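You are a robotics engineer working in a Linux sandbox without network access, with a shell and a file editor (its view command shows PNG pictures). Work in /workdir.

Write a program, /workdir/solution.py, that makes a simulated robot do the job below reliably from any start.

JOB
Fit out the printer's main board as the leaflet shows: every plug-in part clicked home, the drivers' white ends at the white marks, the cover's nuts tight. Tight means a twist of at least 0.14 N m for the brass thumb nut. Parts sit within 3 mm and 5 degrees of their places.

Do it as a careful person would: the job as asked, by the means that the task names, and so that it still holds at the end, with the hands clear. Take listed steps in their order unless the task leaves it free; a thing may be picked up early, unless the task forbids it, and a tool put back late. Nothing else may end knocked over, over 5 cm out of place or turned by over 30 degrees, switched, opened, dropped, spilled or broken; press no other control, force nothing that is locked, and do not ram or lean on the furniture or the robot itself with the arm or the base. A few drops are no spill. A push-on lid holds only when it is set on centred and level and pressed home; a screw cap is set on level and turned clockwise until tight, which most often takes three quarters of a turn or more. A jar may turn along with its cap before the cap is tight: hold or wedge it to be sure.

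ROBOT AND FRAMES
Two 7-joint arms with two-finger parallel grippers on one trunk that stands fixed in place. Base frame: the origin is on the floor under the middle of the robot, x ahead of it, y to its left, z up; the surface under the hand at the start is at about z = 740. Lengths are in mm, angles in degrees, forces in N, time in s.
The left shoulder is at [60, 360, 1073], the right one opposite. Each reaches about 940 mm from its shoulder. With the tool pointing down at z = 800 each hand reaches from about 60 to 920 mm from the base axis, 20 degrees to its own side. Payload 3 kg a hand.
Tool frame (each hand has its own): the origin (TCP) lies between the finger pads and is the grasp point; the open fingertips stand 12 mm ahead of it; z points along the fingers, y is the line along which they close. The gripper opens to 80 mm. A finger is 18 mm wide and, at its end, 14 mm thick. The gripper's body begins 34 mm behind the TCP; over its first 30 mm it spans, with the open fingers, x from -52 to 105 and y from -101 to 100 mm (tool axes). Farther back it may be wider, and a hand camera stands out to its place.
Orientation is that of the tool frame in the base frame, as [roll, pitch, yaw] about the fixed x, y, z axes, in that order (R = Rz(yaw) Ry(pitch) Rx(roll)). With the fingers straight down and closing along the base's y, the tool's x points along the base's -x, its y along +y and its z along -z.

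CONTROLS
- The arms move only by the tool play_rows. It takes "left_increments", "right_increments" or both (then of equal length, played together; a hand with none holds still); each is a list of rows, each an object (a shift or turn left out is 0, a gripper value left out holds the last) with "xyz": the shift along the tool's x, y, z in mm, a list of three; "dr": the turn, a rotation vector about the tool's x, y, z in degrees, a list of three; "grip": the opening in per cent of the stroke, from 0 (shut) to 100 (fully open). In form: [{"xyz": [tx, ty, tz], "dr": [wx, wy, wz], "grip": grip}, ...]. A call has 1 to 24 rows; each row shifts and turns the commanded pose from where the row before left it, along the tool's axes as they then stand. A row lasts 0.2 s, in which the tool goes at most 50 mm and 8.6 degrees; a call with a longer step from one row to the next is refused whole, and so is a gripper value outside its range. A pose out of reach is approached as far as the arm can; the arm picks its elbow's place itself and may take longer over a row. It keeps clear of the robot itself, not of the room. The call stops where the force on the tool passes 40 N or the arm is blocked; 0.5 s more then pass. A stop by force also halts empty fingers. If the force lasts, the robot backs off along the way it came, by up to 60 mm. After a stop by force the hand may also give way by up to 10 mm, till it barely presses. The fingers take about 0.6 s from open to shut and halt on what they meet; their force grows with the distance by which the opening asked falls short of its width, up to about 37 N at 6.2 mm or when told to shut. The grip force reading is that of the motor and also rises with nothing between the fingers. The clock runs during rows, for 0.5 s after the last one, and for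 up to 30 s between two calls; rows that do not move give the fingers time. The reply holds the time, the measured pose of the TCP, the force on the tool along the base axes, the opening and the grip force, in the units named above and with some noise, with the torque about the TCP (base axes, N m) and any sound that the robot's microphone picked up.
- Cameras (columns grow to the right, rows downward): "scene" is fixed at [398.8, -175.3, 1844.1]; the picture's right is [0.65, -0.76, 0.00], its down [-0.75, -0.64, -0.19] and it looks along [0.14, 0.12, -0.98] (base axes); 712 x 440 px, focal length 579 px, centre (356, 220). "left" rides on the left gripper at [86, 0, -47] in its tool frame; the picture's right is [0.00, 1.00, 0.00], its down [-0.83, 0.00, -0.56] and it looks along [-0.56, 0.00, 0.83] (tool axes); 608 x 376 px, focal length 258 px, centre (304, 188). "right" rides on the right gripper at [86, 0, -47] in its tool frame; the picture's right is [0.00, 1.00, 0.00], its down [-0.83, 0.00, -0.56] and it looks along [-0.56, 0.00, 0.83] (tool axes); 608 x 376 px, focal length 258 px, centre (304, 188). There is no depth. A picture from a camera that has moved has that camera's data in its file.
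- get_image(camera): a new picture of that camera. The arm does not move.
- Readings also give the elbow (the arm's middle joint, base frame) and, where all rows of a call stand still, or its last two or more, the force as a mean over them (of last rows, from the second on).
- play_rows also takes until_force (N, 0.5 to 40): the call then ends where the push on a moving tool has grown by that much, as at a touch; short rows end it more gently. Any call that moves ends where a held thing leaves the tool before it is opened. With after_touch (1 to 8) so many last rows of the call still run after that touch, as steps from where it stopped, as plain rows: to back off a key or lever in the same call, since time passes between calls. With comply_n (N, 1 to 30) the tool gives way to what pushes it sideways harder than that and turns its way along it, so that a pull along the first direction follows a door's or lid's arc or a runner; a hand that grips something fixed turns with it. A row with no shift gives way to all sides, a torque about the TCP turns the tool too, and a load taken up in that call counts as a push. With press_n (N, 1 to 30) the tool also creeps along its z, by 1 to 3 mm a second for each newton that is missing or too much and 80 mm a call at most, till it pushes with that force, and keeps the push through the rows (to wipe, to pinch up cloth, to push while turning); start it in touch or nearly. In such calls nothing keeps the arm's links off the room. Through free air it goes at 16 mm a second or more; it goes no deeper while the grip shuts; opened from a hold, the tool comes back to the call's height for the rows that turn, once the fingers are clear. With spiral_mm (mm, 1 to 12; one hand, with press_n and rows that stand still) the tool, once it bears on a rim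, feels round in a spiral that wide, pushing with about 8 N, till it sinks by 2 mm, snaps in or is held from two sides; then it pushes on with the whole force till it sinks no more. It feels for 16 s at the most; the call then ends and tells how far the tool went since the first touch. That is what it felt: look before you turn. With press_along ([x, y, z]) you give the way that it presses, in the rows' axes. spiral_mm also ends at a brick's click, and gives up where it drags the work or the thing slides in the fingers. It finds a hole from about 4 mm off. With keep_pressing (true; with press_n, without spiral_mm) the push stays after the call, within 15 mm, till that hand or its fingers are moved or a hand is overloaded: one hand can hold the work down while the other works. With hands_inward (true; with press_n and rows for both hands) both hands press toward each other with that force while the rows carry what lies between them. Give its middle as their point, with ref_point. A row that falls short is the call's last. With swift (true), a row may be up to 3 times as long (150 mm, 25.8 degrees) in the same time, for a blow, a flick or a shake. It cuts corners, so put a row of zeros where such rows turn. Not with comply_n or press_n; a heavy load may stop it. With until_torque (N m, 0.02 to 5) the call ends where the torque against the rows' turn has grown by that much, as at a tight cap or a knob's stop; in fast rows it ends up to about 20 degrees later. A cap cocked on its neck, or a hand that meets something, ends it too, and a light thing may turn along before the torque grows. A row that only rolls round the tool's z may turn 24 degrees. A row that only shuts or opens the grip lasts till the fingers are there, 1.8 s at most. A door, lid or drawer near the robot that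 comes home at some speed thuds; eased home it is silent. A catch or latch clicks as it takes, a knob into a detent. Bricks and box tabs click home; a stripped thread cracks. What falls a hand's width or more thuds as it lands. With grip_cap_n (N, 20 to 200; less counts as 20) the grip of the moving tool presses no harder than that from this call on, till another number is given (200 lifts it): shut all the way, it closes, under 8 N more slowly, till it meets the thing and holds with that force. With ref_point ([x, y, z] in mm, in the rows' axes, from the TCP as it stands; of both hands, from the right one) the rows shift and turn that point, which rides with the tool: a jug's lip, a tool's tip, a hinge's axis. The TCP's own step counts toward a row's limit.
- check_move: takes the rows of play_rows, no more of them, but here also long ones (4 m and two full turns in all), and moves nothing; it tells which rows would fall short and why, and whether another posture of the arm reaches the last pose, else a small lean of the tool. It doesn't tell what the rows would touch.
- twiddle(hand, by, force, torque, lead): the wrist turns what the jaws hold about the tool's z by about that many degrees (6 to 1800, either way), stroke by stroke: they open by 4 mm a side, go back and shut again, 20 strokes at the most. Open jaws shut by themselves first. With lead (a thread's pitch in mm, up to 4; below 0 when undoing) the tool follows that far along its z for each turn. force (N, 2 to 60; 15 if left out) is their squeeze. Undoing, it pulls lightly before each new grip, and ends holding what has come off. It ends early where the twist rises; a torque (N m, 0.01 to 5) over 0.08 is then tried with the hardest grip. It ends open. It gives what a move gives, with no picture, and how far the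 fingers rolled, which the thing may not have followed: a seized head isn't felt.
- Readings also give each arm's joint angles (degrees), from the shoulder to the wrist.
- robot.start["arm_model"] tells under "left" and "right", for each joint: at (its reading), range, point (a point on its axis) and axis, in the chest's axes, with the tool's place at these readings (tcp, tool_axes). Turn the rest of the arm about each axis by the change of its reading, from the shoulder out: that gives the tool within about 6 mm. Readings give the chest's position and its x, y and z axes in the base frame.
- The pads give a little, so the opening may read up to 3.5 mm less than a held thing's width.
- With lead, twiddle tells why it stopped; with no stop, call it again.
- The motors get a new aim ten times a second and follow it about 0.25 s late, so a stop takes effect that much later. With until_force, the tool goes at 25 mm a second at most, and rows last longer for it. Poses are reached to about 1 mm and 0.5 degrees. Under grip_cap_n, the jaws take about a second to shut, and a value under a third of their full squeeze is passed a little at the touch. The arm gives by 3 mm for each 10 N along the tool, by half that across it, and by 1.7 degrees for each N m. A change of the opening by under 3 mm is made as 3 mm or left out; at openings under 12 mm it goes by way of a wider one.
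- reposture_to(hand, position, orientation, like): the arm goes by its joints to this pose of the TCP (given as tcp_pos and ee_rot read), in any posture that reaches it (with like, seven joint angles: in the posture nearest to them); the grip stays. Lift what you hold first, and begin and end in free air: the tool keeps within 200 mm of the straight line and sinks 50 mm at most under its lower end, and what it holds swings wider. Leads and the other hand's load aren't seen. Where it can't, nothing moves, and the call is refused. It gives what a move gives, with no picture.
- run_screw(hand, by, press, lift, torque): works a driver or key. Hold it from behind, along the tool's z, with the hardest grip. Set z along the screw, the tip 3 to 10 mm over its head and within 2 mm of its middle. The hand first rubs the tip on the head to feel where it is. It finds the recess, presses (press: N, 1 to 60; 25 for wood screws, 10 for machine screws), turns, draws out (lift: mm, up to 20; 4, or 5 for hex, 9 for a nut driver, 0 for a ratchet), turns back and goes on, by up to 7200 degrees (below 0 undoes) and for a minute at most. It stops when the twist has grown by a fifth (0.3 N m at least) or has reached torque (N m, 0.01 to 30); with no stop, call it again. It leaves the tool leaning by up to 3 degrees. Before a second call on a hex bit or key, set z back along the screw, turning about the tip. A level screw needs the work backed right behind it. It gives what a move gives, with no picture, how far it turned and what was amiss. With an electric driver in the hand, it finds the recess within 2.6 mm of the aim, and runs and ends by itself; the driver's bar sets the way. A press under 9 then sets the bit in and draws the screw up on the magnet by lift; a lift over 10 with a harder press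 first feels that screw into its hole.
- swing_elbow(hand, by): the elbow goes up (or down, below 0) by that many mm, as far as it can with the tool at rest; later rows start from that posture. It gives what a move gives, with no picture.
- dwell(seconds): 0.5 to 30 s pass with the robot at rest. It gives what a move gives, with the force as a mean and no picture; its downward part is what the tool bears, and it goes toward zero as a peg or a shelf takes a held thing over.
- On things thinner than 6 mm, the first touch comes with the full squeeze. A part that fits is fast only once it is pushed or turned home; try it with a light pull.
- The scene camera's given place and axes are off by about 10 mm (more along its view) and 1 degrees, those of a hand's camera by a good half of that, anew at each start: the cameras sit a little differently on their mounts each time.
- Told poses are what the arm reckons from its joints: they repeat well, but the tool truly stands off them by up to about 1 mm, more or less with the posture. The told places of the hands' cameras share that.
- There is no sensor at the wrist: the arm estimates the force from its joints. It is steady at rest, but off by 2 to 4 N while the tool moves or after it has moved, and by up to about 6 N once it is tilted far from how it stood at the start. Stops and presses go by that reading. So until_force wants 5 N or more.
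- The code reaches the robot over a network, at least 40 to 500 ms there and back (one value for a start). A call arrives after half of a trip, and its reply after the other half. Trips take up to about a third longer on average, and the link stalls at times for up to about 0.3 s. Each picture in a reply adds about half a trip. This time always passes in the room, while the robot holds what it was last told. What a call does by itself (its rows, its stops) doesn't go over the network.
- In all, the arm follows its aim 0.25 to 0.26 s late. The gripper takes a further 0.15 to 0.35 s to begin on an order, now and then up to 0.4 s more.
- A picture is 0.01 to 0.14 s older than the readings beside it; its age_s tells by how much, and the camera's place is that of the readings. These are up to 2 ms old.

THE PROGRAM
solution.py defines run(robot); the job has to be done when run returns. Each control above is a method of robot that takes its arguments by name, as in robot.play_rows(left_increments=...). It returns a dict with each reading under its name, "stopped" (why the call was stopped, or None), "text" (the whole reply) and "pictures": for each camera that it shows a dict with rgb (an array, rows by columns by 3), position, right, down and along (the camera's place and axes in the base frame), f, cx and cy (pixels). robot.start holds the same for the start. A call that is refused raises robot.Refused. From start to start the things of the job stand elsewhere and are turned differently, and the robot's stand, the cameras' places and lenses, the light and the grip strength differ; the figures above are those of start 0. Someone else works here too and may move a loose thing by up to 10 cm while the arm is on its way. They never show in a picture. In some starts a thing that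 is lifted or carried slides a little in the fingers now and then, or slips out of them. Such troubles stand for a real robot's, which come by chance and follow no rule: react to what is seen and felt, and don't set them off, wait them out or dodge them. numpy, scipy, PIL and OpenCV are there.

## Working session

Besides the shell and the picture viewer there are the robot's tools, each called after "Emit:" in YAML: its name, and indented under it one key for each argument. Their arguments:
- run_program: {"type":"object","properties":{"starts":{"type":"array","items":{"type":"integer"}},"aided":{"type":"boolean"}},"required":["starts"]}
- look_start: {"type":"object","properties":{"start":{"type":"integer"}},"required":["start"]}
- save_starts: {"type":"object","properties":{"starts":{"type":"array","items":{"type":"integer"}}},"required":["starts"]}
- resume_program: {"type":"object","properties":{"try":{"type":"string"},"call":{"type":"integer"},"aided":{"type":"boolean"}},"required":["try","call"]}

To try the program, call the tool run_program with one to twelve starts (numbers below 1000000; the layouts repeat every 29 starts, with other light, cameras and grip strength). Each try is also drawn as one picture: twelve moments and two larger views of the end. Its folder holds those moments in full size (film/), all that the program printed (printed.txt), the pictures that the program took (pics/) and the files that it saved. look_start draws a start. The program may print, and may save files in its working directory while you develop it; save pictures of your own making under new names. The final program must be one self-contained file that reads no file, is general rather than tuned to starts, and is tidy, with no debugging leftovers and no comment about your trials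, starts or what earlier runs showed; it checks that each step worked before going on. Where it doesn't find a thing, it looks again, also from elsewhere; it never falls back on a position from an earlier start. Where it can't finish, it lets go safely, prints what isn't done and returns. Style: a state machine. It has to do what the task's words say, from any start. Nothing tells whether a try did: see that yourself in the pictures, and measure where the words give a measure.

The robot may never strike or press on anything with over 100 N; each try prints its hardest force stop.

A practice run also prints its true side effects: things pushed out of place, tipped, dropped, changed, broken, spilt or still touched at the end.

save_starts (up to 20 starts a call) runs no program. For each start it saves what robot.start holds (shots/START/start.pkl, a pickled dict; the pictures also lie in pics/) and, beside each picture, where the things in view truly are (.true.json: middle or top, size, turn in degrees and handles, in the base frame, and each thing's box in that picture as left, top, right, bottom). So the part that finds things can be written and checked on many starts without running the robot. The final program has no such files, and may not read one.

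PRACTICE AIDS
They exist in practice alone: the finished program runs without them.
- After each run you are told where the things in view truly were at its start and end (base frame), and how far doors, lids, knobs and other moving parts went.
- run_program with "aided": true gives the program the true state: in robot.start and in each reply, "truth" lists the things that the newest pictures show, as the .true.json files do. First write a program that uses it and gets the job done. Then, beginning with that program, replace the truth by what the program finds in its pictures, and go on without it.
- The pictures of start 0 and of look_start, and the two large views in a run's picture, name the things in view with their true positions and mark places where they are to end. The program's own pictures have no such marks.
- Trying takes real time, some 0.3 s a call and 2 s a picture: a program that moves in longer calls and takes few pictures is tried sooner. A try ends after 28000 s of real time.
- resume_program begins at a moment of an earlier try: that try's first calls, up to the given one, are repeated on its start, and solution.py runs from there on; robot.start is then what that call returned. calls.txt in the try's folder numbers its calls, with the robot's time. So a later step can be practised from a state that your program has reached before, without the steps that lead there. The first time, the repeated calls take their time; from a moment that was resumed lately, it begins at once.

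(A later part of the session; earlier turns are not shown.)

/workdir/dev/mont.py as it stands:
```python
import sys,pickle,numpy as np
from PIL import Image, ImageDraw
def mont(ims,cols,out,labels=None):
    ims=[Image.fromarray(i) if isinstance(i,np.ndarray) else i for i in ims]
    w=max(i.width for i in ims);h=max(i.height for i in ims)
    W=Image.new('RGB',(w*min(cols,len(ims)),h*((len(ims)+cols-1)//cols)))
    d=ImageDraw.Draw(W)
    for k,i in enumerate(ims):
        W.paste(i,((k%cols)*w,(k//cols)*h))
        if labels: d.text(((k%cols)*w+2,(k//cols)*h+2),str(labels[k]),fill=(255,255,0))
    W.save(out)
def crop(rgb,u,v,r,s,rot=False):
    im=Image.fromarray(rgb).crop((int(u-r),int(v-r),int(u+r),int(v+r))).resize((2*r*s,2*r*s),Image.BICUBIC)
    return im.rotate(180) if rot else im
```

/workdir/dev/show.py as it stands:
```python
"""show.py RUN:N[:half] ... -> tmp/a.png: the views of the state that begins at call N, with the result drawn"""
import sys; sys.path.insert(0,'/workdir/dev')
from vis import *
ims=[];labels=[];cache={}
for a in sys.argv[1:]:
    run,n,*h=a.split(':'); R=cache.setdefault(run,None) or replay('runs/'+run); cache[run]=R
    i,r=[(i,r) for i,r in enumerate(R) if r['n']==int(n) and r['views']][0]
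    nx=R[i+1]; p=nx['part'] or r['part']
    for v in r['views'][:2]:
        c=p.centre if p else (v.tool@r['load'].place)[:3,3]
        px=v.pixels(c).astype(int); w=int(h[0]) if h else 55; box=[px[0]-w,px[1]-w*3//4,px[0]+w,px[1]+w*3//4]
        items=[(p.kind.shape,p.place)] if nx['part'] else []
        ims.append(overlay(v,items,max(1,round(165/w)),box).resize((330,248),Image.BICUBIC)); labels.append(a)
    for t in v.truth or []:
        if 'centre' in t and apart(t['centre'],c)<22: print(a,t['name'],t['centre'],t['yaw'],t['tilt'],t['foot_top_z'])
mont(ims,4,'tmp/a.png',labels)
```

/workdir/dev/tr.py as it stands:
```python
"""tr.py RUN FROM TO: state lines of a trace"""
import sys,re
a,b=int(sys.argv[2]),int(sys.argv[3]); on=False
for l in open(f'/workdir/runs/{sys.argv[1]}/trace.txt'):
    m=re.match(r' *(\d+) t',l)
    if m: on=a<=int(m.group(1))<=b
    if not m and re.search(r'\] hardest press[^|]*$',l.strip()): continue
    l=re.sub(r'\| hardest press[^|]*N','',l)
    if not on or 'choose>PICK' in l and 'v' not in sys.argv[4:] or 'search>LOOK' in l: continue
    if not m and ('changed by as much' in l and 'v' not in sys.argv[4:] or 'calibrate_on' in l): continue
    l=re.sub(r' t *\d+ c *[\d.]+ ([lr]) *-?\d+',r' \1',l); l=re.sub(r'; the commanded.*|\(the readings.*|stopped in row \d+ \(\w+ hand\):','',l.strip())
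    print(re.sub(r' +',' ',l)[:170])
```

```bash
cd /workdir; cat src/b3_scene.py src/b2_models.py
```

```text
# ---------------------------------------------------------------------------------------------
# Finding things in pictures
# ---------------------------------------------------------------------------------------------

TABLE_ABOUT = 740.0
SEARCH_HEIGHTS, FAN_HEIGHTS = (4, 11, 18, 27, 36, 45, 55, 65, 75, 88), (20, 40, 60, 80)


def from_above(views, corner, size, z, cell, blur):
    """The mean evidence for each colour on a level plane, and the plane's points. Rows run along x."""
    x, y = np.meshgrid(*(corner[k] + np.arange(0, size[k], cell) for k in (0, 1)), indexing="ij")
    points = np.stack([x, y, np.full_like(x, z)], -1)
    total, seen = np.zeros(x.shape + (len(GAIN),), np.float32), np.zeros(x.shape, np.float32)
    for view in views:
        cells = view.cells(points)
        total += view.evidence[cells]
        seen += view.clear[cells]
    mean = total / (np.maximum(seen, 2)[..., None] * (GAIN - CLAIM))
    return cv2.blur(mean, tuple(int(side / cell) // 2 * 2 + 1 for side in blur[::-1])), points


def highest(values, points):
    return points[np.unravel_index(np.argmax(values), values.shape)]


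def seeing(views, point, count):
    """The views that have a point nearest to their middle."""
    return sorted(views, key=lambda view: np.linalg.norm(view.pixels(point) - view.centre))[:count]


def find_board(views):
    """The rough pose of the board, or None."""
    maps = [from_above(views, (300, -500), (700, 1000), TABLE_ABOUT + 8, 4.0, (side, side)) for side in (120, 230)]
    middle = highest((maps[0][0] - maps[1][0])[..., GREEN], maps[0][1]) + UP * (BOARD_HEIGHT - 8)
    views = seeing(views, middle, 2)
    place = shift(*middle)
    for yaws, reach, step in ((range(0, 180, 15), 32, 8), (range(0, 360, 180), 8, 4), (range(-9, 10, 3), 6, 3)):
        _, share, place = best_place(BOARD, [turned(place, yaw) for yaw in yaws], views, level_offsets(reach, step))
    return place if share > 0.4 else None


def pad_sightings(arm, views):
    return [(view, PadLines(view.gap), lambda values: inverse(arm.mount @ nudge(values)), np.ones_like(view.clear))
            for view in views]


def calibrate_on_pads(arm, views):
    """Corrects the place of an arm's camera by where it sees the open fingers."""
    mean = cv2.GaussianBlur(np.mean([view.rgb.mean(2) for view in views], 0), (0, 0), 1.5)
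    contrast = np.sqrt(np.hypot(*np.gradient(mean)))
    told, fits = arm.told_mount, []
    points = apply(inverse(told), PadLines(views[0].gap).edges[0][::5])
    for depths in np.arange(-30, 30, 1.5).reshape(8, -1):
        offsets = np.array([level_offsets(18, 0.9) + UP * depth for depth in depths])
        scores = [View.sample(contrast, views[0].pixels(points - layer[:, None], np.eye(4))).sum(1) for layer in offsets]
        arm.mount = told @ shift(*highest(np.array(scores), offsets))
        values, fit = fit_edges(pad_sightings(arm, views), [2, 2, 2, 0.01, 0.01, 0.3], (5.0, 3.0, 2.0))
        fits.append((fit, arm.mount @ nudge(values)))
    arm.mount = max(fits, key=lambda result: result[0])[1]


def calibrate_on_board(arm, views, board):
    """Corrects the aim of an arm's camera; returns the board's pose as this arm reckons it, and the fit."""
    for steps in ((4, 4, 2, 2), (1, 1, 0.5)):
        board = climb(BOARD, board, views, np.eye(3), steps)
        board = best_place(BOARD, [turned(board, yaw) for yaw in range(-4, 5)], views, level_offsets(1, 1))[2]

    def board_before(view):
        return lambda values: inverse(view.camera @ nudge(values)) @ board @ shift(*values[6:9]) @ turn(z=values[9])

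    sightings = [(view, BOARD, board_before(view), view.clear) for view in views] + pad_sightings(arm, views)
    values, share = fit_edges(sightings, [2, 2, 2, 1, 1, 1, 5, 5, 5, 2], (7.0, 5.0, 4.0, 3.0, 2.0, 2.0))
    arm.mount = arm.mount @ nudge(values)
    return board @ shift(*values[6:9]) @ turn(z=values[9]), share


def fit_place(shape, place, views, spreads, reaches, masks=None):
    """Shifts a shape along, and turns it about, the base's axes till its edges fit. Gives its pose and the fit."""
    middle = apply(place, shape.corners).mean(0)

    def moved_by(values):
        return shift(*middle) @ nudge(values) @ shift(*-middle) @ place

    def before(view):
        to_camera = inverse(view.camera)
        return lambda values: to_camera @ moved_by(values)

    masks = masks or [view.clear for view in views]
    values, share = fit_edges([(view, shape, before(view), mask) for view, mask in zip(views, masks)], spreads, reaches)
    return moved_by(values), share


def find_leaflet(views, board):
    """The pose of the leaflet, or None. Behind the board, the table ends at the white margin of its foot."""
    votes, points = from_above(views, board[:2, 3] + (80, -350), (260, 700), board[2, 3] - BOARD_HEIGHT, 2.0, (2, 2))
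    pale, middle = votes[..., PALE], np.array(votes.shape[1::-1]) / 2
    lines = []
    for yaw in np.arange(-15.0, 15.1, 0.5):
        to_level = cv2.getRotationMatrix2D(tuple(middle), -yaw, 1.0)
        level = cv2.warpAffine(pale, to_level, pale.shape[::-1], borderMode=cv2.BORDER_REPLICATE)
        bands = cv2.blur(level, (211, 5))
        steps = bands[5:] - bands[:-5]
        row, column = np.unravel_index(steps.argmax(), steps.shape)
        foot = cv2.invertAffineTransform(to_level) @ (column, row + 2.5, 1)
        lines.append((steps[row, column], yaw, points[0, 0] + 2.0 * np.r_[foot[::-1], 0]))
    step, yaw, foot = max(lines, key=lambda line: line[0])
    return shift(*foot) @ turn(z=yaw) @ LEAFLET_LEAN if step > 0.5 else None


def find_tray(views, board):
    """The pose of the tray, which lies to the left of the board, or None."""
    level = board[2, 3] - BOARD_HEIGHT
    votes, points = from_above(views, board[:2, 3] + (-200, 100), (400, 400), level + 6, 4.0, (100, 170))
    place = at_height(shift(*highest(votes[..., PALE], points)), level)
    views = seeing(views, place[:3, 3], 4)
    for yaws, reach, step in ((range(-40, 41, 10), 24, 8), (range(-6, 7, 2), 6, 3)):
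        _, share, place = best_place(TRAY, [turned(place, yaw) for yaw in yaws], views, level_offsets(reach, step))
    return fit_place(TRAY, place, views, [4, 4, 0.1, 0.01, 0.01, 3], (5.0, 3.0, 2.0))[0] if share > 0.3 else None


class Part:
    """A loose part where it was last seen."""

    def __init__(self, kind, place, score=0.0, share=1.0, fit=0.0):
        self.kind, self.place, self.score, self.share, self.fit = kind, place, score, share, fit

    @property
    def centre(self):
        return apply(self.place, self.kind.middle)

    @property
    def bottom(self):
        return apply(self.place, self.kind.shape.corners)[:, 2].min()

    @property
    def top(self):
        return apply(self.place, self.kind.shape.corners)[:, 2].max()

    @property
    def upright(self):
        return self.place[2, 2] > 0.8

    @property
    def certain(self):
        """Whether colours and edges leave no doubt about its pose."""
        return self.share > 0.75 and self.fit > 0.55

    def lies_like(self, other):
        """Whether another part of the kind has about the same pose."""
        cosines = np.diag(inverse(self.place) @ other.place)[:3]
        along = abs(cosines[2]) if self.kind is SLEEVE else cosines[2]
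        across = {0: 1.0, 180: abs(cosines[0]), 360: cosines[0]}[self.kind.period]
        return min(along, across) > 0.94 and np.linalg.norm(self.centre - other.centre) < 4.0

    def moved(self, change):
        """The part shifted by a pose's position and turned by its rotation about its own middle."""
        return Part(self.kind, shift(*self.centre) @ change @ shift(*-self.centre) @ self.place)

    def levelled(self):
        """The part turned on to its nearest face, and the angle of that turn."""
        if self.kind.period or abs(self.place[2, 2]) > 0.7:
            axis = np.argmax(abs(self.place[2, :3]))
            upward = self.place[:3, axis] * np.sign(self.place[2, axis])
        else:
            upward = unit(UP - self.place[2, 2] * self.place[:3, 2])
        lean = np.degrees(np.arccos(min(upward[2], 1.0)))
        return self.moved(turn(*lean * unit(np.cross(upward, UP)))), lean

    def on_floor(self, floor):
        """The part as it comes to rest at a height."""
        level = self.levelled()[0]
        return level.moved(shift(z=floor - level.bottom))

    def stances(self):
        """The poses that the part cannot be told apart in. Lying, a round part has its y level."""
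        if self.kind.period:
            return [self.place @ turn(z=angle) for angle in range(0, 360, self.kind.period)]
        if abs(self.place[2, 2]) > 0.7:
            return [self.place @ turn(z=angle) for angle in range(0, 360, 15)]
        place = self.place @ turn(z=heading(self.place[2]))
        ends = [place] + [place @ shift(z=self.kind.size[2]) @ turn(x=180)] * (self.kind is SLEEVE)
        return [end @ turn(z=angle) for end in ends for angle in (0, 180)]


def resting(kind, rotation, point):
    """The pose of a part that is turned in a given way and rests on a point."""
    place = rotation @ shift(*-kind.middle)
    return shift(*point) @ shift(z=-apply(place, kind.shape.corners)[:, 2].min()) @ place


def guesses(kinds, views, point, all_rests):
    """Poses of parts resting near a point, the one that suits the colours best first."""
    found = []
    for kind in kinds:
        for rest in kind.rests if all_rests else kind.rests[:2]:
            period = kind.period if rest[2, 2] ** 2 > 0.5 else 180 if kind is SLEEVE else 360
            for first in range(0, max(period, 1), 90):
                places = [resting(kind, turn(z=yaw) @ rest, point) for yaw in range(first, first + 90, 18 if period else 90)]
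                score, share, place = best_place(kind.rough, places, views, level_offsets(8, 2.7))
                found.append((score, kind, period, place))
    parts = []
    for _, kind, period, place in sorted(found, key=lambda item: -item[0])[:8]:
        options = [(climb(kind.rough, shift(z=rise) @ place, views, np.eye(3)[:2], (2.0, 2.0, 1.0)), 1 - 0.03 * rise)
                   for rise in (0, 3, 6)]
        place, trust = max(options, key=lambda option: agreement(kind.rough, option[0], views)[0] * option[1])
        middle = shift(*apply(place, kind.middle))
        places = [middle @ turn(z=yaw) @ inverse(middle) @ place for yaw in (range(-12, 13, 6) if period else (0,))]
        score, share, place = best_place(kind.shape, places, views, level_offsets(1.0, 1.0))
        parts.append(Part(kind, place, score * trust, share))
    return sorted(parts, key=lambda part: -part.score)


def tumbled(kinds, views, point, colour, floor, count):
    """Unlike poses of parts that lie anyhow at a point, the one that suits the colours best first."""
    parts = []
    for kind in kinds:
        unlike = []
        for place in tumble(kind.rough, views, point, colour, floor):
            part = Part(kind, place)
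            if len(unlike) < count and not any(part.lies_like(other) for other in unlike):
                score, most = agreement(kind.shape, place, views)
                unlike.append(Part(kind, place, score[0], score[0] / most[0]))
        parts += unlike
    return sorted(parts, key=lambda part: -part.score)


def settle(part, views, world):
    """Fits a part to the edges of close pictures; one that lies about flat on its floor is laid on it."""
    kind = part.kind
    place, fit = fit_place(kind.shape, part.place, views, [3, 3, 3, 6, 6, 10], (5.0, 4.0, 3.0, 2.0, 2.0))
    level, lean = Part(kind, place).levelled()
    height = world.clearance(level)
    for drop, leeway in ((height, 0.1), (0.0, 1.0)) if lean < 12.0 and abs(height) < 4.0 else ():
        flat, flat_fit = fit_place(kind.shape, shift(z=-drop) @ level.place, views, [2, 2, leeway, 0.001, 0.001, 5],
                                   (3.0, 2.0, 2.0))
        if flat_fit > fit - 0.12:
            place, fit = flat, flat_fit
            break
    score, most = agreement(kind.shape, place, views)
    height, lean = world.clearance(Part(kind, place)), Part(kind, place).levelled()[1]
    doubt = np.interp(height, (-5.0, -1.5, 1.0, 6.0), (0.6, 0.0, 0.0, 0.1)) + 0.05 * (lean > 6.0)
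    return Part(kind, place, score[0] * (0.3 + fit) * (1 - doubt), score[0] / most[0], fit)


def find_small_parts(views, corner, size, world, all_rests):
    """The small parts in a rectangle of the table, roughly placed. The views' evidence is used up."""
    maps = [from_above(views, corner, size, world.table + height, 3.0, (9, 9)) for height in SEARCH_HEIGHTS]
    votes, points = (np.array(values) for values in zip(*maps))
    votes[(points[..., 2] > world.ceiling_at(points)) | ~world.in_work_area(points)] = -1.0
    found = []
    for colour in filter(world.kinds_of, (RED, ORANGE, YELLOW, GREEN, BLUE, VIOLET)):
        layer = cv2.GaussianBlur(votes[..., colour].max(0), (0, 0), 1.0)
        peaks = (layer > (0.0 if colour == VIOLET else 0.12)) & (layer == cv2.dilate(layer, np.ones((7, 7), np.uint8)))
        for row, column in np.argwhere(peaks):
            point = highest(votes[:, row, column, colour], points[:, row, column])
            kinds, near, floor = world.kinds_of(colour), seeing(views, point, 3), world.floor_at(point)
            options = guesses(kinds, near, np.r_[point[:2], floor], all_rests or colour == VIOLET)[:1]
            if options[0].share < 0.6:
                options += tumbled(kinds, near, point, colour, floor, 1)
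            found.append(max(options, key=lambda option: option.score))
    parts = []
    for part in sorted(found, key=lambda part: -part.share):
        if share_of(part.kind.shape, part.place, seeing(views, part.centre, 3)) > 0.3 and world.in_work_area(part.centre):
            parts.append(part)
            for view in views:
                view.cover_up(part)
    return parts


def examine(part, views, world):
    """The exact kind and pose of a roughly known small part."""
    kinds, floor = world.kinds_of(part.kind.colour), world.floor_at(part.centre)

    def best_of(options):
        return [settle(option, views, world) for option in options if option.score >= 0.6 * abs(options[0].score)]

    found = best_of(guesses(kinds, views, np.r_[part.centre[:2], floor], True))
    if not found or not max(found, key=lambda option: option.score).certain:
        found += best_of(tumbled(kinds, views, part.centre, part.kind.colour, floor, 8))
    return max(found, key=lambda option: option.score, default=None)


def find_cover(views, corner, size, world):
    """The cover in a rectangle of the table, or None. Its fan shows the place, its clear plate the turn."""
    maps = [from_above(views, corner, size, world.table + height, 4.0, (side, side))
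            for height in FAN_HEIGHTS for side in (36, 80)]
    votes, points = (np.array(values) for values in zip(*maps))
    votes, points = (votes[::2] - votes[1::2])[..., DARK], points[::2]
    point = highest(votes * (world.in_work_area(points) & (world.over_board(points) | (points[..., 2] < world.table + 50))), points)
    views = seeing(views, point, 3)

    def fitted(place, spreads, angles):
        fits = [fit_place(COVER.shape, place @ turn(z=angle), views, spreads, (8.0, 5.0, 3.0, 2.0, 2.0)) for angle in angles]
        return [Part(COVER, place, share=share_of(COVER.shape, place, views), fit=fit) for place, fit in fits]

    places = [shift(*point[:2], world.table) @ turn(z=yaw) for yaw in range(0, 90, 6)]
    flat = best_place(COVER.rough, places, views, level_offsets(12, 2))[2]
    options = fitted(flat, [3, 3, 0.3, 0.001, 0.001, 5], (-5, 0, 5, 85, 90, 95))
    if max(option.fit for option in options) < 0.6:
        for place in tumble(COVER.rough, views, point, DARK, world.table, 0.75)[:6]:
            place = fit_place(FAN, place, views, [3, 3, 3, 6, 6, 6], (5.0, 4.0, 3.0, 2.0, 2.0))[0]
            options += fitted(place, [2, 2, 2, 3, 3, 3], (0, 90))
    cover = max(options, key=lambda option: option.fit + 0.5 * option.share)
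    return cover if cover.share > 0.3 and cover.fit > 0.2 else None


def gripped(kind, held):
    """A part in the tool's frame, after the pads have squared and centred it."""
    sideways = turn(x=90)
    place = inverse(sideways) @ Part(kind, sideways @ held).levelled()[0].place
    points = apply(place, kind.shape.points)
    between = points[(abs(points[:, 0]) < 9.0) & (points[:, 2] < max(11.0, points[:, 2].min() + 1)), 1]
    return Part(kind, shift(y=-(between.min() + between.max()) / 2) @ place if len(between) else place)


def find_in_hand(load, view):
    """A held part, in the tool's frame, as the hand's camera shows it. It may have slid or swung between the pads."""
    kind, to_camera = load.kind, inverse(view.arm.mount)
    options = []
    for slide, swing in [(slide, 0) for slide in (0, -3, 3, 6, 9)] + list(itertools.product((0, 4), (-25, -10, 10, 25))):
        def slid(values):
            return shift(*values[:3]) @ shift(z=7) @ turn(y=swing + values[3]) @ shift(z=slide - 7) @ load.place

        spreads = [0.3, 0.3, 2, 4] if swing else [0.01, 0.3, 1.5, 0.01]
        values, fit = fit_edges([(view, kind.shape, lambda values: to_camera @ slid(values), view.clear)], spreads)
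        part = Part(kind, slid(values), share=share_of(kind.shape, view.tool @ slid(values), [view]), fit=fit)
        doubt = 0.02 * abs(slide + values[2]) + (0.25 if swing else 0.08 if slide else 0.0)
        if not swing or abs(swing + values[3]) > 6.0:
            options.append((part.fit + max(part.share, 0.5) - doubt, part))
    return max(options, key=lambda option: option[0])[1]


def find_offered(part, views, giver):
    """A part in the fingers of one hand as the other hand's camera shows it."""
    masks = [view.clear * view.without_fingers(giver.tool, giver.gap) for view in views]
    place, fit = fit_place(part.kind.shape, part.place, views, [1.5, 1.5, 1.5, 4, 1, 1], (6.0, 4.0, 3.0, 2.0, 2.0), masks)
    return Part(part.kind, place, share=share_of(part.kind.shape, place, views), fit=fit)


def find_board_again(world, view, load):
    """The pose of the board as a close picture shows it past a held part."""
    mask = view.clear * ~view.silhouette(load.kind.shape.prisms, view.tool @ load.place, 3)
    return fit_place(world.assembly, world.board, [view], [1, 1, 0.02, 0.001, 0.001, 0.02], (4.0, 3.0, 2.0), [mask])[0]


def find_fitted(kind, place, views):
    """A part at or above its seat, as pictures show it."""
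    options = []
    for rise in (0, 4, 7, 10):
        found, fit = fit_place(kind.shape, shift(z=rise) @ place, views, [0.3, 0.3, 0.7, 0.1, 0.1, 0.1], (3.0, 2.0, 2.0))
        options.append((Part(kind, found, share=share_of(kind.shape, found, views), fit=fit), 0.15 * (rise != 0)))
    return max(options, key=lambda option: option[0].fit + option[0].share - option[1])[0]


# ---------------------------------------------------------------------------------------------
# The parts, the board and what else stands on the table
# ---------------------------------------------------------------------------------------------

UPRIGHT, INVERTED, ON_SIDE, ON_END, ON_OTHER_END = turn(), turn(x=180), turn(y=90), turn(x=90), turn(x=-90)


class Kind:
    """A kind of part. Its frame has the origin under its foot, z up as fitted and y as the fingers close.

    period: the turn about z after which it looks the same, zero if it is round
    rests: the ways it can lie on the table
    hold: the height of the TCP over its foot when it is held for fitting
    split: the height at which two hands meet when one passes it to the other
    """

    def __init__(self, name, colour, prisms, period, rests, hold, split):
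        self.name, self.colour, self.period, self.rests = name, colour, period, rests
        self.hold, self.split = hold, split
        body = next(prism for prism in prisms if prism.colour == colour)
        self.middle = np.r_[0.0, 0.0, (body.low + body.high) / 2]
        self.shape, self.rough = Shape(prisms, max(1.0, np.ptp(prisms[-1].outline) / 50)), Shape(prisms, 3.0)
        self.solid = Shape([prism for prism in prisms if prism.colour < ANY]).corners
        self.size = np.ptp(self.solid, axis=0)


def fuse(name, colour):
    blades = [box(0.6, span, (0.2, 6.9), PALE) for span in ((-7.3, -2.0), (2.0, 7.3))]
    return Kind(name, colour, [box(4.6, 18.7, (6.9, 19.8), colour)] + blades, 180,
                [ON_SIDE, ON_END, INVERTED, UPRIGHT], 26.0, 13.0)


DRIVER = Kind("driver", BLUE, [box(13.4, (-5.5, 9.0), (8.8, 21.3), BLUE), box(13.8, (-9.8, -5.5), (8.8, 19.6), PALE),
                               box(15.0, 19.7, (7.8, 8.8), VIOLET), box(12.4, 17.4, (0.0, 7.8), DULL),
                               box(12.8, 16.0, (0.3, 7.8), GOLD)],
              360, [UPRIGHT, ON_SIDE, ON_END, ON_OTHER_END, INVERTED], 23.0, 13.5)
RELAY = Kind("relay", YELLOW, [box(16.7, 20.7, (7.8, 25.2), YELLOW), box(14.4, 18.4, (0.0, 7.8), DULL)],
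             180, [UPRIGHT, ON_SIDE, ON_END, INVERTED], 26.0, 15.5)
TERMINAL = Kind("terminal block", GREEN, [box(15.2, 12.1, (9.8, 22.3), GREEN), box(13.5, 8.6, (0.0, 9.8), GREEN)],
                180, [UPRIGHT, ON_SIDE, ON_END, INVERTED], 24.0, 15.0)
RED_FUSE, BLUE_FUSE = fuse("red fuse", RED), fuse("blue fuse", BLUE)
SLEEVE = Kind("sleeve", ORANGE, [cylinder(12.0, (0.0, 39.8), ORANGE)], 0, [UPRIGHT, ON_SIDE], 38.0, 24.0)
COVER = Kind("cover", DARK, [box(39.6, 39.6, (3.7, 23.4), DARK), box(169.8, 119.8, (0.0, 3.7), CLEAR)],
             180, [UPRIGHT], 21.0, None)
NUT = Kind("nut", YELLOW, [cylinder(19.1, (5.1, 14.9), YELLOW), cylinder(11.0, (0.0, 5.1), YELLOW),
                           cylinder(17.0, (14.9, 16.2), YELLOW)],
           0, [UPRIGHT, INVERTED, ON_SIDE], 16.0, 10.0)
FAN = Shape(COVER.shape.prisms[:1])
FUSES = [RED_FUSE, BLUE_FUSE]
PLUG_INS = [DRIVER, RELAY, TERMINAL] + FUSES

# A seat: the pose of a fitted part on the board, and how far above it the part first meets the board.
Seat = namedtuple("Seat", "kind place entry")
BOARD_HEIGHT, POST_HEIGHT = 16.2, 50.5
POSTS = [(50.0, 75.0), (-50.0, -75.0), (50.0, -75.0), (-50.0, 75.0)]


def seat(kind, x, y, z, entry):
    return Seat(kind, shift(x, y, z) @ turn(z=-90), entry)


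# The leaflet's steps in their order.
STEPS = [[seat(DRIVER, 20, y, 0, 7.2) for y in (56, 28, 0, -28, -56)],
         [seat(RELAY, -28, -50, 0, 7.5)],
         [seat(BLUE_FUSE, -28, -22, -0.5, 9.8)],
         [seat(RED_FUSE, -28, -3, -0.5, 9.8)],
         [seat(TERMINAL, -28, y, 0, 9.0) for y in (24, 52)],
         [seat(SLEEVE, x, y, 0, POST_HEIGHT) for x, y in POSTS],
         [seat(COVER, 0, 0, 40, POST_HEIGHT - 40)],
         [seat(NUT, x, y, 43.7, POST_HEIGHT - 43.7) for x, y in POSTS]]


PLATES = [box(136.3, 186.2, (-15.7, -8.0), GREEN), box(120.0, 170.0, (-1.0, 0.0), GREEN),
          box(23.7, 233.3, (-15.7, -12.3), GREEN)]


def bare_board():
    prisms = list(PLATES)
    for y in (-105, 105):
        prisms += moved([cylinder(9.2, (-12.3, -9.8), ANY, 8)], shift(y=y))
    label = {colour: box((-23.3, -14.9), 14.5, (0.0, 0.1), colour) for colour in (RED, BLUE)}
    sockets = {DRIVER: [box(22.4, 17.3, (0.0, 6.9), DARK), box((-19.35, -13.9), 16.4, (0.0, 0.1), PALE)],
               RELAY: [box(24.0, 20.0, (0.0, 7.3), PALE)],
               TERMINAL: [box(13.9, 18.9, (0.0, 8.8), GREEN)],
               RED_FUSE: [box(24.0, 10.7, (0.0, 9.4), RED), label[RED]],
               BLUE_FUSE: [box(24.0, 10.7, (0.0, 9.4), BLUE), label[BLUE]],
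               SLEEVE: [cylinder(4.9, (0.0, POST_HEIGHT), ANY, 8)]}
    for kind, place, _ in itertools.chain(*STEPS):
        prisms += moved(sockets.get(kind, []), shift(*place[:2, 3]))
    return Shape(prisms, 3.0)


BOARD = bare_board()
TRAY = Shape([box(97.4, 169.0, (0.0, 5.8), PALE)]
             + [box((-37.0, -14.0), (y - 4.5, y + 4.5), (5.8, 14.0), ANY) for y in (-30, 30)]
             + [box((26.0, 30.0), (y - 2.0, y + 2.0), (5.8, 21.0), ANY) for y in (-66, -22, 22, 66)], 3.0)
# The leaflet's front: its frame has the origin in the middle of its foot and leans back with it.
LEAFLET = Shape([box((0.0, 2.0), 420.0, (0.0, 350.0), PALE)], 7.0)
LEAFLET_LEAN = turn(y=19)


class PadLines:
    """The crisp edges of the two finger pads, in the tool frame."""
    SEGMENTS = np.array([[(8.64, 2.0, 10.35), (8.64, 8.0, 10.4)], [(8.64, 9.32, 8.0), (8.64, 9.39, -4.0)],
                         [(7.0, 7.97, -5.2), (-8.0, 7.97, -5.2)], [(-9.36, 1.5, -4.5), (-9.36, 7.5, -4.6)]])

    def __init__(self, gap):
        segments = np.concatenate([(self.SEGMENTS + (0, gap / 2, 0)) * (1, sign, 1) for sign in (-1, 1)])
        self.edges = Shape.table([(spread(start, end, 0.2), unit(end - start)) for start, end in segments])

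    def edges_from(self, _):
        return self.edges
```

```bash
cd /workdir; export OMP_NUM_THREADS=1 OPENBLAS_NUM_THREADS=1; python dev/calls.py 040_start50 494 503; python dev/show.py 040_start50:497 040_start50:499 040_start50:372 040_start50:375
```

```text
494 pic right
495 r 8 [190.2   0.   61.8] [80]  t 1017.0 [491.5, -82.8, 988.1] [-180.0, -17.9, 179.7] F [0.6, -1.3, -1.2] g 80.1  
496 pic right
-- choose
-- look
497 r 13 [-121.5  -49.8  106.1] [80]  t 1026.8 [558.8, -182.7, 863.9] [179.8, 0.0, 112.9] F [-1.0, -0.3, -0.1] g 80.1  
498 pic right
499 r 6 [  0. 110.  -0.] [80]  t 1029.2 [660.1, -140.0, 864.0] [179.9, 0.0, 113.0] F [0.0, -0.1, -1.7] g 80.1  
500 pic right
-- choose
-- survey
-- finish
501 r 13 [ -81.6 -328.   -88.9] [80]  t 1053.6 [519.9, -470.1, 952.4] [180.0, 0.2, 180.0] F [0.6, 1.5, 0.5] g 80.1  
502 r 0   {'by': 300} t 1054.6 [520.1, -469.4, 952.7] [-179.9, 0.1, 179.9] F [0.5, 0.9, 0.7] g 80.1  right hand out of reach, approached as far as the arm can: row 1
503 r 0   {'position': [620.0, -500.0, 952.8], 'orientation': [180.0, 0.0, 180.0], 'like': [-15.0, 15.0, 0.0, 120.0, 0.0, 45.0, -15.0]} t 1056.1 [619.8, -499.2, 952.9] [180.0, 0.1, 179.9] F [-0.7, -0.7, 1.1] g 80.1  Traceback (most recent call last):
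  File "/workdir/dev/show.py", line 7, in <module>
    i,r=[(i,r) for i,r in enumerate(R) if r['n']==int(n) and r['views']][0]
        ~~~~~~~~~~~~~~~~~~~~~~~~~~~~~~~~~~~~~~~~~~~~~~~~~~~~~~~~~~~~~~~~^^^
IndexError: list index out of range
```

View /workdir/tmp/a.png

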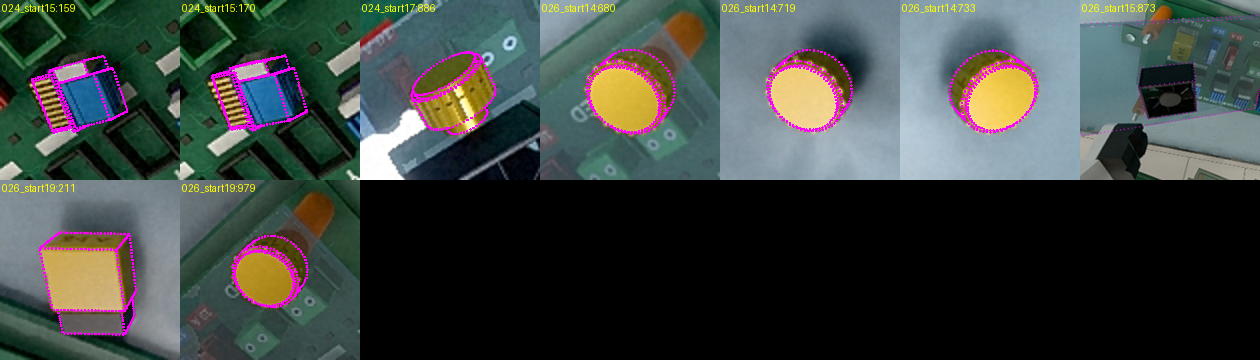

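```bash
cd /workdir; export OMP_NUM_THREADS=1 OPENBLAS_NUM_THREADS=1; python dev/show.py 040_start50:498 040_start50:500
```

```text
Traceback (most recent call last):
  File "/workdir/dev/show.py", line 7, in <module>
    i,r=[(i,r) for i,r in enumerate(R) if r['n']==int(n) and r['views']][0]
        ~~~~~~~~~~~~~~~~~~~~~~~~~~~~~~~~~~~~~~~~~~~~~~~~~~~~~~~~~~~~~~~~^^^
IndexError: list index out of range
```

View /workdir/tmp/a.png

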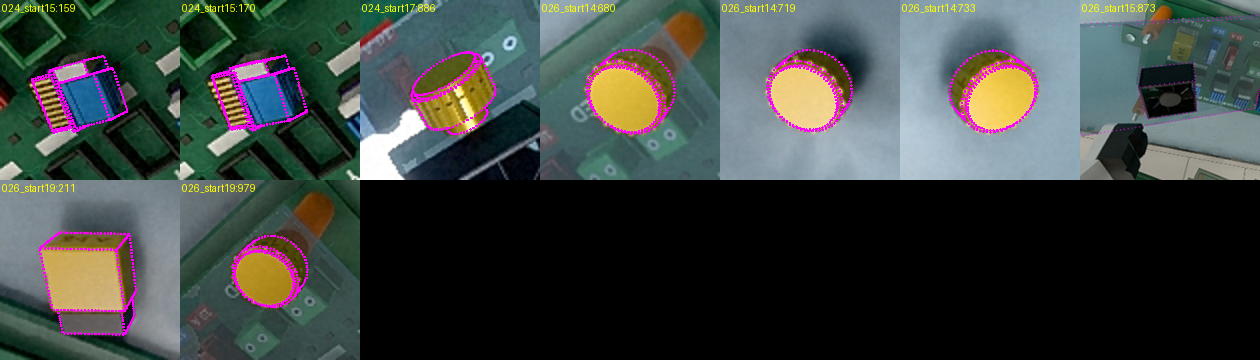

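```bash
cd /workdir; cat dev/show.py; cat dev/logs.py; cat dev/calls.py | head -30
```

```text
"""show.py RUN:N[:half] ... -> tmp/a.png: the views of the state that begins at call N, with the result drawn"""
import sys; sys.path.insert(0,'/workdir/dev')
from vis import *
ims=[];labels=[];cache={}
for a in sys.argv[1:]:
    run,n,*h=a.split(':'); R=cache.setdefault(run,None) or replay('runs/'+run); cache[run]=R
    i,r=[(i,r) for i,r in enumerate(R) if r['n']==int(n) and r['views']][0]
    nx=R[i+1]; p=nx['part'] or r['part']
    for v in r['views'][:2]:
        c=p.centre if p else (v.tool@r['load'].place)[:3,3]
        px=v.pixels(c).astype(int); w=int(h[0]) if h else 55; box=[px[0]-w,px[1]-w*3//4,px[0]+w,px[1]+w*3//4]
        items=[(p.kind.shape,p.place)] if nx['part'] else []
        ims.append(overlay(v,items,max(1,round(165/w)),box).resize((330,248),Image.BICUBIC)); labels.append(a)
    for t in v.truth or []:
        if 'centre' in t and apart(t['centre'],c)<22: print(a,t['name'],t['centre'],t['yaw'],t['tilt'],t['foot_top_z'])
mont(ims,4,'tmp/a.png',labels)
import pickle,sys,glob,numpy as np
sys.path.insert(0,'/workdir/dev')
from mont import *
np.set_printoptions(suppress=True,linewidth=200,precision=2)
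def load(path):
    out=[]
    with open(path if path.endswith('.pkl') else path+'/log.pkl','rb') as f:
        while True:
            try: out.append(pickle.load(f))
            except Exception: break
    import cv2
    for e in out:
        if e['call']=='get_image':
            for p in e['reply']['pictures'].values():
                if p['rgb'].ndim<3: p['rgb']=cv2.imdecode(p['rgb'],1)
    return out
def shots(log):
    last=log[0]['reply']; out=[]
    for e in log[1:]:
        if e['call']=='get_image':
            cam=e['args']['camera']; out.append({'cam':cam,'tag':e['tag'],'pic':e['reply']['pictures'][cam],'read':last,'n':e['n'],'truth':e['reply'].get('truth')})
        elif e['call'] not in('note','check_move'): last=e['reply']
    return out
class Fake:
    def __init__(s,start): s.start=start
import sys; sys.path.insert(0,'/workdir/dev')
import pickle,numpy as np
from scipy.spatial.transform import Rotation as R
np.set_printoptions(suppress=True,linewidth=200,precision=1)
f=open(f'/workdir/runs/{sys.argv[1]}/log.pkl','rb'); a,b=int(sys.argv[2]),int(sys.argv[3])
while True:
    try: e=pickle.load(f)
    except Exception: break
    if e['call']=='note' and a<=e['n']<=b: print('--',e['state'])
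    if e['call'] in('start','note') or not a<=e['n']<=b: continue
    k=e['args']; r=e['reply']
    if e['call']=='get_image': print(e['n'],'pic',k['camera']); continue
    s=k.get('hand') or ('left' if 'left_increments' in k else 'right'); rows=k.get(s+'_increments',[])
    tot=np.sum([x.get('xyz',[0,0,0]) for x in rows],0) if rows else ''
    text=[l for l in r['text'].split('\n') if not l.startswith(('left_','right_','chest','t:')) and 'joints allow' not in l and 'stops so far' not in l]
    print(e['n'],s[0],len(rows),tot,[round(x['grip']*.8) for x in rows if 'grip' in x] or '',{x:y for x,y in k.items() if 'incr' not in x and x not in('hand','press_along')} or '','t',r['t'],r[s+'_tcp_pos'],r[s+'_ee_rot'],'F',r[s+'_wrist_force'],'g',r[s+'_finger_gap'],r[s+'_joint angles'] if len(sys.argv)>4 else '',' | '.join(text)[:200])
```

```bash
cd /workdir; export OMP_NUM_THREADS=1 OPENBLAS_NUM_THREADS=1; python dev/show.py 040_start50:496 040_start50:373 && ls -la tmp/a.png
```

```text
040_start50:496 red fuse [597.0, -133.0, 766.0] 91.0 180 [756.0, 776.0]
040_start50:496 blue fuse [602.0, -142.0, 765.0] 90.0 3 [756.0, 775.0]
040_start50:373 red fuse [597.0, -133.0, 766.0] 91.0 180 [756.0, 776.0]
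040_start50:373 blue fuse [602.0, -142.0, 765.0] 90.0 3 [756.0, 775.0]
-rw-r--r-- 1 agent agent 414984 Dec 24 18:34 tmp/a.png
```

View /workdir/tmp/a.png

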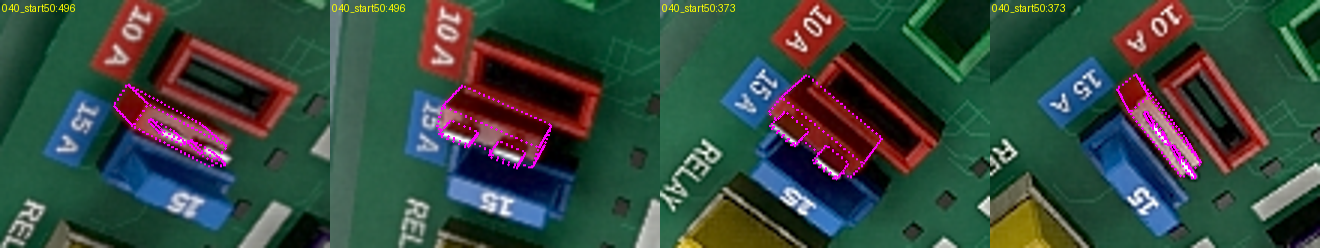

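```bash
cd /workdir; export OMP_NUM_THREADS=1 OPENBLAS_NUM_THREADS=1; python dev/odd.py 040 51 74 | grep -v twiddle | tail -120; tail -3 runs/040_start51/printed.txt runs/040_start74/printed.txt
```

```text
== 040_start51 picks 27 aside 5 hand 8 spirals 0 finals 0
 74 t 169 c 0.1 l 21 aim>SEARCH gap 0.0 held [ 0.2 0.4 23.9] p0.1 s1.00 f0.00 seat [20. 56.] board [0. 0. 0.]
 198 t 419 c 0.1 r 18 aim>SEARCH gap 0.0 held [ 0.1 0. 25.9] p-0.1 s1.00 f0.00 seat [-28. -50.] board [0. 0. 0.]
 218 t 472 c 5.2 r -11 look>CHOOSE 
 252 play_rows {} [583.1, -148.6, 870.7] heard: thud
 251 t 541 c 0.1 r -8 aim>SEARCH gap 0.0 held [-0. 0. 28.8] p-0.1 s1.00 f0.00 seat [-28. -50.] board [0. 0. 0.]
 254 t 548 c 8.6 r -22 look>CHOOSE 
 258 t 548 c 0.0 r -22 choose>SURVEY relay [466. 26. 747.] TO_OTHER_HAND o12 p-0 c2
 357 t 757 c 0.1 r -8 aim>SEARCH gap 0.0 held [-0.4 -0. 26.5] p0.0 s1.00 f0.00 seat [-28. -22.] board [0. 0. 0.]
 360 t 764 c 5.9 r -22 look>CHOOSE 
 364 t 777 c 7.7 r -26 look>CHOOSE 
 368 t 777 c 0.0 r -26 choose>SURVEY terminal block [ 565. -206. 755.] ASIDE o8 p14 c8
 390 t 834 c 3.6 r 11 look>CHOOSE 
 398 t 857 c 0.1 r 4 pick>LOOK 
 400 t 864 c 4.4 r -11 look>CHOOSE 
   ... 41 more
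== 040_start74 picks 38 aside 8 hand 9 spirals 4 finals 4
 65 t 174 c 0.2 r 31 aim>SEARCH gap 0.0 held [-0.7 0.4 23.2] p0.3 s1.00 f0.00 seat [ 20. -56.] board [0. 0. 0.]
 176 t 424 c 0.4 r -3 look>CHOOSE 
 183 t 438 c 0.9 l 10 look>CHOOSE 
 190 t 453 c 0.9 r 7 look>CHOOSE 
 194 t 453 c 0.0 r 7 choose>SURVEY driver [ 885. -119. 761.] ASIDE o12 p-27 c8
 270 play_rows {} [469.3, -80.2, 978.5] right hand out of reach, approached as far as the arm can: row 6 (row 6: joint 5, 6 at its end (1 is at the shoulder); short by 29.0 mm and 0.0 degree
 271 play_rows {} [495.8, -287.5, 963.7] right hand out of reach, approached as far as the arm can: row 11 (row 11: joint 6, 7 at its end (1 is at the shoulder); short by 26.0 mm and 7.0 deg
 273 t 617 c 0.0 l 12 aim>SET_DOWN gap 13.3 held [-0.1 0. 27.5] p0.2 s1.00 f0.00 seat [20. 28.] board [0. 0. 0.]
 324 t 752 c 0.1 r -7 pick>LOOK 
 342 play_rows {} [541.2, -64.8, 848.9] heard: thud | stopped in row 12 (right hand): the held thing left the tool; the commanded pose is now the measured one
 341 t 774 c 0.2 r 10 set_down>SEARCH 
 342 t 779 c 2.0 r 10 look>CHOOSE 
 346 t 779 c 0.0 r 10 choose>SURVEY blue fuse [ 831. -271. 742.] ASIDE o12 p-0 c3
 413 play_rows {} [651.3, -191.5, 860.6] heard: thud
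   ... 28 moretail: option used in invalid context -- 3
```

```bash
cd /workdir; export OMP_NUM_THREADS=1 OPENBLAS_NUM_THREADS=1; tail -n3 runs/040_start51/printed.txt; python dev/tr.py 040_start51 560 2000 | cut -c1-170 | tail -150
```

```text
Not done: 1 x cover
Not done: 4 x nut
real 2597 cpu 545 calls 1020
566 r set_down>CHOOSE
570 l choose>LOOK blue fuse [462. 28. 742.] TO_OTHER_HAND o12 p-0 c2
573 l look>CHOOSE blue fuse [477.9 35.4 740.8] y-151 t90 s0.93 f0.80
577 l pick>HAND_OVER gap 17.8 held [ 2.9 -0. 10.5] p-90.0 s1.00 f0.00
find_offered d [-0.3 -0. -0.3] rot [-3. -0.1 0. ] s0.77 f0.93
find_offered d [-0.2 -0.4 0.3] rot [ 2.2 -0.2 0. ] s0.79 f0.87
585 r hand_over>AIM gap 17.8 held [-0.1 -0. 25.9] p-0.2 s1.00 f0.00
600 r aim>INSERT gap 17.8 held [-0.1 0.1 26.5] p-0.2 s0.69 f0.83 seat [-28. -22.] board [ 0.3 0.1 -0. ]
607 play_rows {'press_n': 25.0} [602.0, -142.0, 781.1] heard: snap
606 r insert>CHECK off [-0.1 0.1 -0.4]
find_fitted d [ 0. -0.2 -0.7] s0.75 f0.51
607 r check>CHOOSE
610 r choose>PRESS_HOME blue fuse [466. 29. 741.] TO_OTHER_HAND o12 p-0 c2
610 r press_home>CHOOSE
617 r choose>LOOK red fuse [506. -49. 741.] ASIDE o12 p-0 c3
617 r look>CHOOSE red fuse [510.7 -35.5 742.9] y-113 t90 s0.61 f0.90
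621 r pick>SET_DOWN gap 18.5 held [ 0. 10. 10.7] p27.4 s1.00 f0.00
629 r set_down>CHOOSE
633 l choose>LOOK red fuse [464. -23. 742.] TO_OTHER_HAND o12 p-0 c2
636 l look>CHOOSE red fuse [469.8 -8.8 740.8] y-111 t90 s0.75 f0.66
640 l pick>HAND_OVER gap 17.8 held [ 3.3 0. 10.9] p-90.0 s1.00 f0.00
find_offered d [-0.3 0.2 0.3] rot [-1.9 -0. 0. ] s0.78 f0.89
find_offered d [ 0.2 1.9 -0.6] rot [-0.5 -0. 0. ] s0.79 f0.84
648 r hand_over>AIM gap 18.2 held [ 0.5 0. 26.6] p-0.3 s1.00 f0.00
664 play_rows {} [488.4, -35.3, 902.2] heard: thud
663 r aim>SEARCH gap 0.0 held [ 0.5 0. 26.6] p-0.3 s1.00 f0.00 seat [-28. -3.] board [0. 0. 0.]
666 r look>CHOOSE
670 r choose>SURVEY red fuse [465. -21. 741.] TO_OTHER_HAND o12 p-0 c2
670 r survey>CHOOSE 14 parts ['[ 630.1 -120.2 754.7] y-0 t0', '[ 629.9 -119.8 755.6] y0 t0']
692 r choose>LOOK terminal block [ 626. -215. 749.] ASIDE o5 p-14 c11
692 r look>CHOOSE
696 l choose>LOOK red fuse [472. 172. 742.] TO_OTHER_HAND o12 p-0 c2
699 l look>CHOOSE red fuse [474.5 185.6 741.9] y-100 t90 s0.97 f0.81
703 l pick>HAND_OVER gap 17.8 held [ 2.8 0. 10.4] p-90.3 s1.00 f0.00
find_offered d [-0.2 -0.1 -0.9] rot [-1. -0. 0.] s0.78 f0.90
find_offered d [ 0.1 0.6 -0.1] rot [-0.5 -0.1 0. ] s0.83 f0.87
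710 r hand_over>AIM gap 17.8 held [ 0.1 0. 26.5] p0.4 s1.00 f0.00
725 r aim>INSERT gap 17.8 held [ 0.1 -0.1 26.7] p0.4 s0.69 f0.77 seat [-28. -3.] board [ 0.2 -0. -0. ]
732 play_rows {'press_n': 25.0} [602.2, -122.1, 780.7] heard: snap
731 r insert>CHECK off [ 0.1 0.3 -1. ]
find_fitted d [-0.3 0.1 0.4] s0.63 f0.52
732 r check>CHOOSE
735 r choose>PRESS_HOME red fuse [472. 172. 742.] TO_OTHER_HAND o12 p-0 c2
735 r press_home>CHOOSE
740 r choose>LOOK terminal block [ 394. -153. 755.] TO_SEAT o12 p-0 c1
740 r look>CHOOSE terminal block [ 394.1 -152.8 739.4] y130 t0 s0.86 f0.69
744 r pick>AIM gap 11.6 held [ 0.3 -0. 23.9] p0.0 s1.00 f0.00
751 r aim>SEARCH gap 0.0 held [ 0.3 -0. 23.9] p0.0 s1.00 f0.00 seat [-28. 24.] board [0. 0. 0.]
find_fitted d [0.2 0.2 0.4] s-0.76 f0.25
754 r look>CHOOSE
758 r choose>LOOK terminal block [ 621. -212. 761.] ASIDE o12 p-27 c7
758 r look>CHOOSE terminal block [ 616.4 -213.8 750.4] y-6 t97 s0.71 f0.23
762 r choose>LOOK terminal block [ 681. -211. 755.] ASIDE o8 p27 c11
762 r look>CHOOSE
766 r choose>LOOK terminal block [ 492. -104. 745.] TO_OTHER_HAND o12 p-0 c2
766 r look>CHOOSE terminal block [ 506.9 -105.7 746.4] y178 t92 s0.97 f0.86
770 r choose>LOOK terminal block [ 567. -207. 754.] ASIDE o5 p-14 c9
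770 r look>CHOOSE
774 r choose>LOOK terminal block [ 491. -105. 746.] ASIDE o12 p-0 c2
774 r look>CHOOSE terminal block [ 507.3 -106. 745.4] y178 t90 s0.99 f0.78
778 r pick>HAND_OVER gap 14.9 held [4.8 0. 6.8] p-90.1 s1.00 f0.00
find_offered d [ 0. -0. 0.9] rot [ 3.2 -0. -0. ] s0.94 f0.56
find_offered d [0. 0.4 0. ] rot [-0.1 -0. 0. ] s0.95 f0.57
786 l hand_over>AIM gap 14.9 held [-0. 0. 28.3] p-0.2 s1.00 f0.00
799 l aim>SET_DOWN gap 14.9 held [-0. 0. 28.3] p-0.2 s1.00 f0.00 seat [-28. 24.] board [0. 0. 0.]
799 l set_down>CHOOSE
803 r choose>LOOK terminal block [ 625. -215. 747.] ASIDE o3 p40 c21
806 r look>CHOOSE terminal block [ 640.2 -209.8 755.2] y-175 t90 s0.31 f0.22
810 r pick>LOOK
820 r look>CHOOSE terminal block [ 608. -220. 765.2] y19 t110 s0.31 f0.28
824 r choose>LOOK terminal block [581. -99. 769.] ASIDE o8 p14 c8
824 r look>CHOOSE
828 r choose>SURVEY terminal block [581. -99. 769.] ASIDE o8 p14 c8
828 r survey>CHOOSE 11 parts ['[ 630.1 -120.2 754.7] y-0 t0', '[ 629.9 -119.8 755.6] y0 t0']
850 r choose>LOOK terminal block [466. -22. 755.] TO_SEAT o12 p-0 c2
850 r look>CHOOSE terminal block [464.8 -20.4 739.4] y-10 t0 s0.85 f0.70
854 r pick>AIM gap 11.6 held [-0.1 -0. 24.3] p0.0 s1.00 f0.00
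862 r aim>SEARCH gap 0.0 held [-0.1 -0. 24.3] p0.0 s1.00 f0.00 seat [-28. 24.] board [0. 0. 0.]
find_fitted d [0.2 0.2 1.2] s-0.35 f0.53
865 r look>CHOOSE
869 r choose>SURVEY terminal block [465. -20. 755.] TO_SEAT o12 p-0 c2
869 r survey>CHOOSE 12 parts ['[ 630.1 -120.2 754.7] y-0 t0', '[ 629.9 -119.8 755.6] y0 t0']
891 r choose>LOOK terminal block [ 581. -100. 769.] ASIDE o3 p-0 c8
891 r look>CHOOSE
895 r choose>SURVEY
895 r survey>CHOOSE 11 parts ['[ 630.1 -120.2 754.7] y-0 t0', '[ 629.9 -119.8 755.6] y0 t0']
913 r choose>LOOK terminal block [ 555. -216. 788.] ASIDE o12 p-0 c2
913 r look>CHOOSE
917 r choose>LOOK terminal block [ 627. -215. 747.] ASIDE o3 p27 c21
917 r look>CHOOSE
921 r choose>SURVEY
921 r survey>CHOOSE 12 parts ['[ 630.1 -120.2 754.7] y-0 t0', '[ 629.9 -119.8 755.6] y0 t0']
943 r choose>LOOK terminal block [602. -68. 772.] TO_SEAT o8 p-0 c5
find_fitted d [0.2 0.3 1.1] s-0.76 f0.28
943 r look>CHOOSE
947 r choose>LOOK terminal block [ 633. -214. 746.] ASIDE o3 p-14 c17
947 r look>CHOOSE
951 r choose>SURVEY
951 r survey>CHOOSE 14 parts ['[ 630.1 -120.2 754.7] y-0 t0', '[ 629.9 -119.8 755.6] y0 t0']
973 r choose>LOOK terminal block [ 581. -100. 775.] ASIDE o8 p-0 c7
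973 r look>CHOOSE
977 r choose>SURVEY
977 r survey>CHOOSE 11 parts ['[ 630.1 -120.2 754.7] y-0 t0', '[ 629.9 -119.8 755.6] y0 t0']
999 r choose>LOOK terminal block [ 578. -100. 774.] ASIDE o12 p-0 c3
999 r look>CHOOSE
1003 l choose>LOOK terminal block [ 562. -171. 759.] ASIDE o8 p-27 c9
1006 l look>CHOOSE
1010 r choose>LOOK terminal block [ 582. -101. 771.] TO_SEAT o8 p-0 c5
1013 r look>CHOOSE
1017 r choose>SURVEY
1017 r survey>FINISH 10 parts ['[ 630.1 -120.2 754.7] y-0 t0', '[ 629.9 -119.8 755.6] y0 t0']
1017 r finish>END
```

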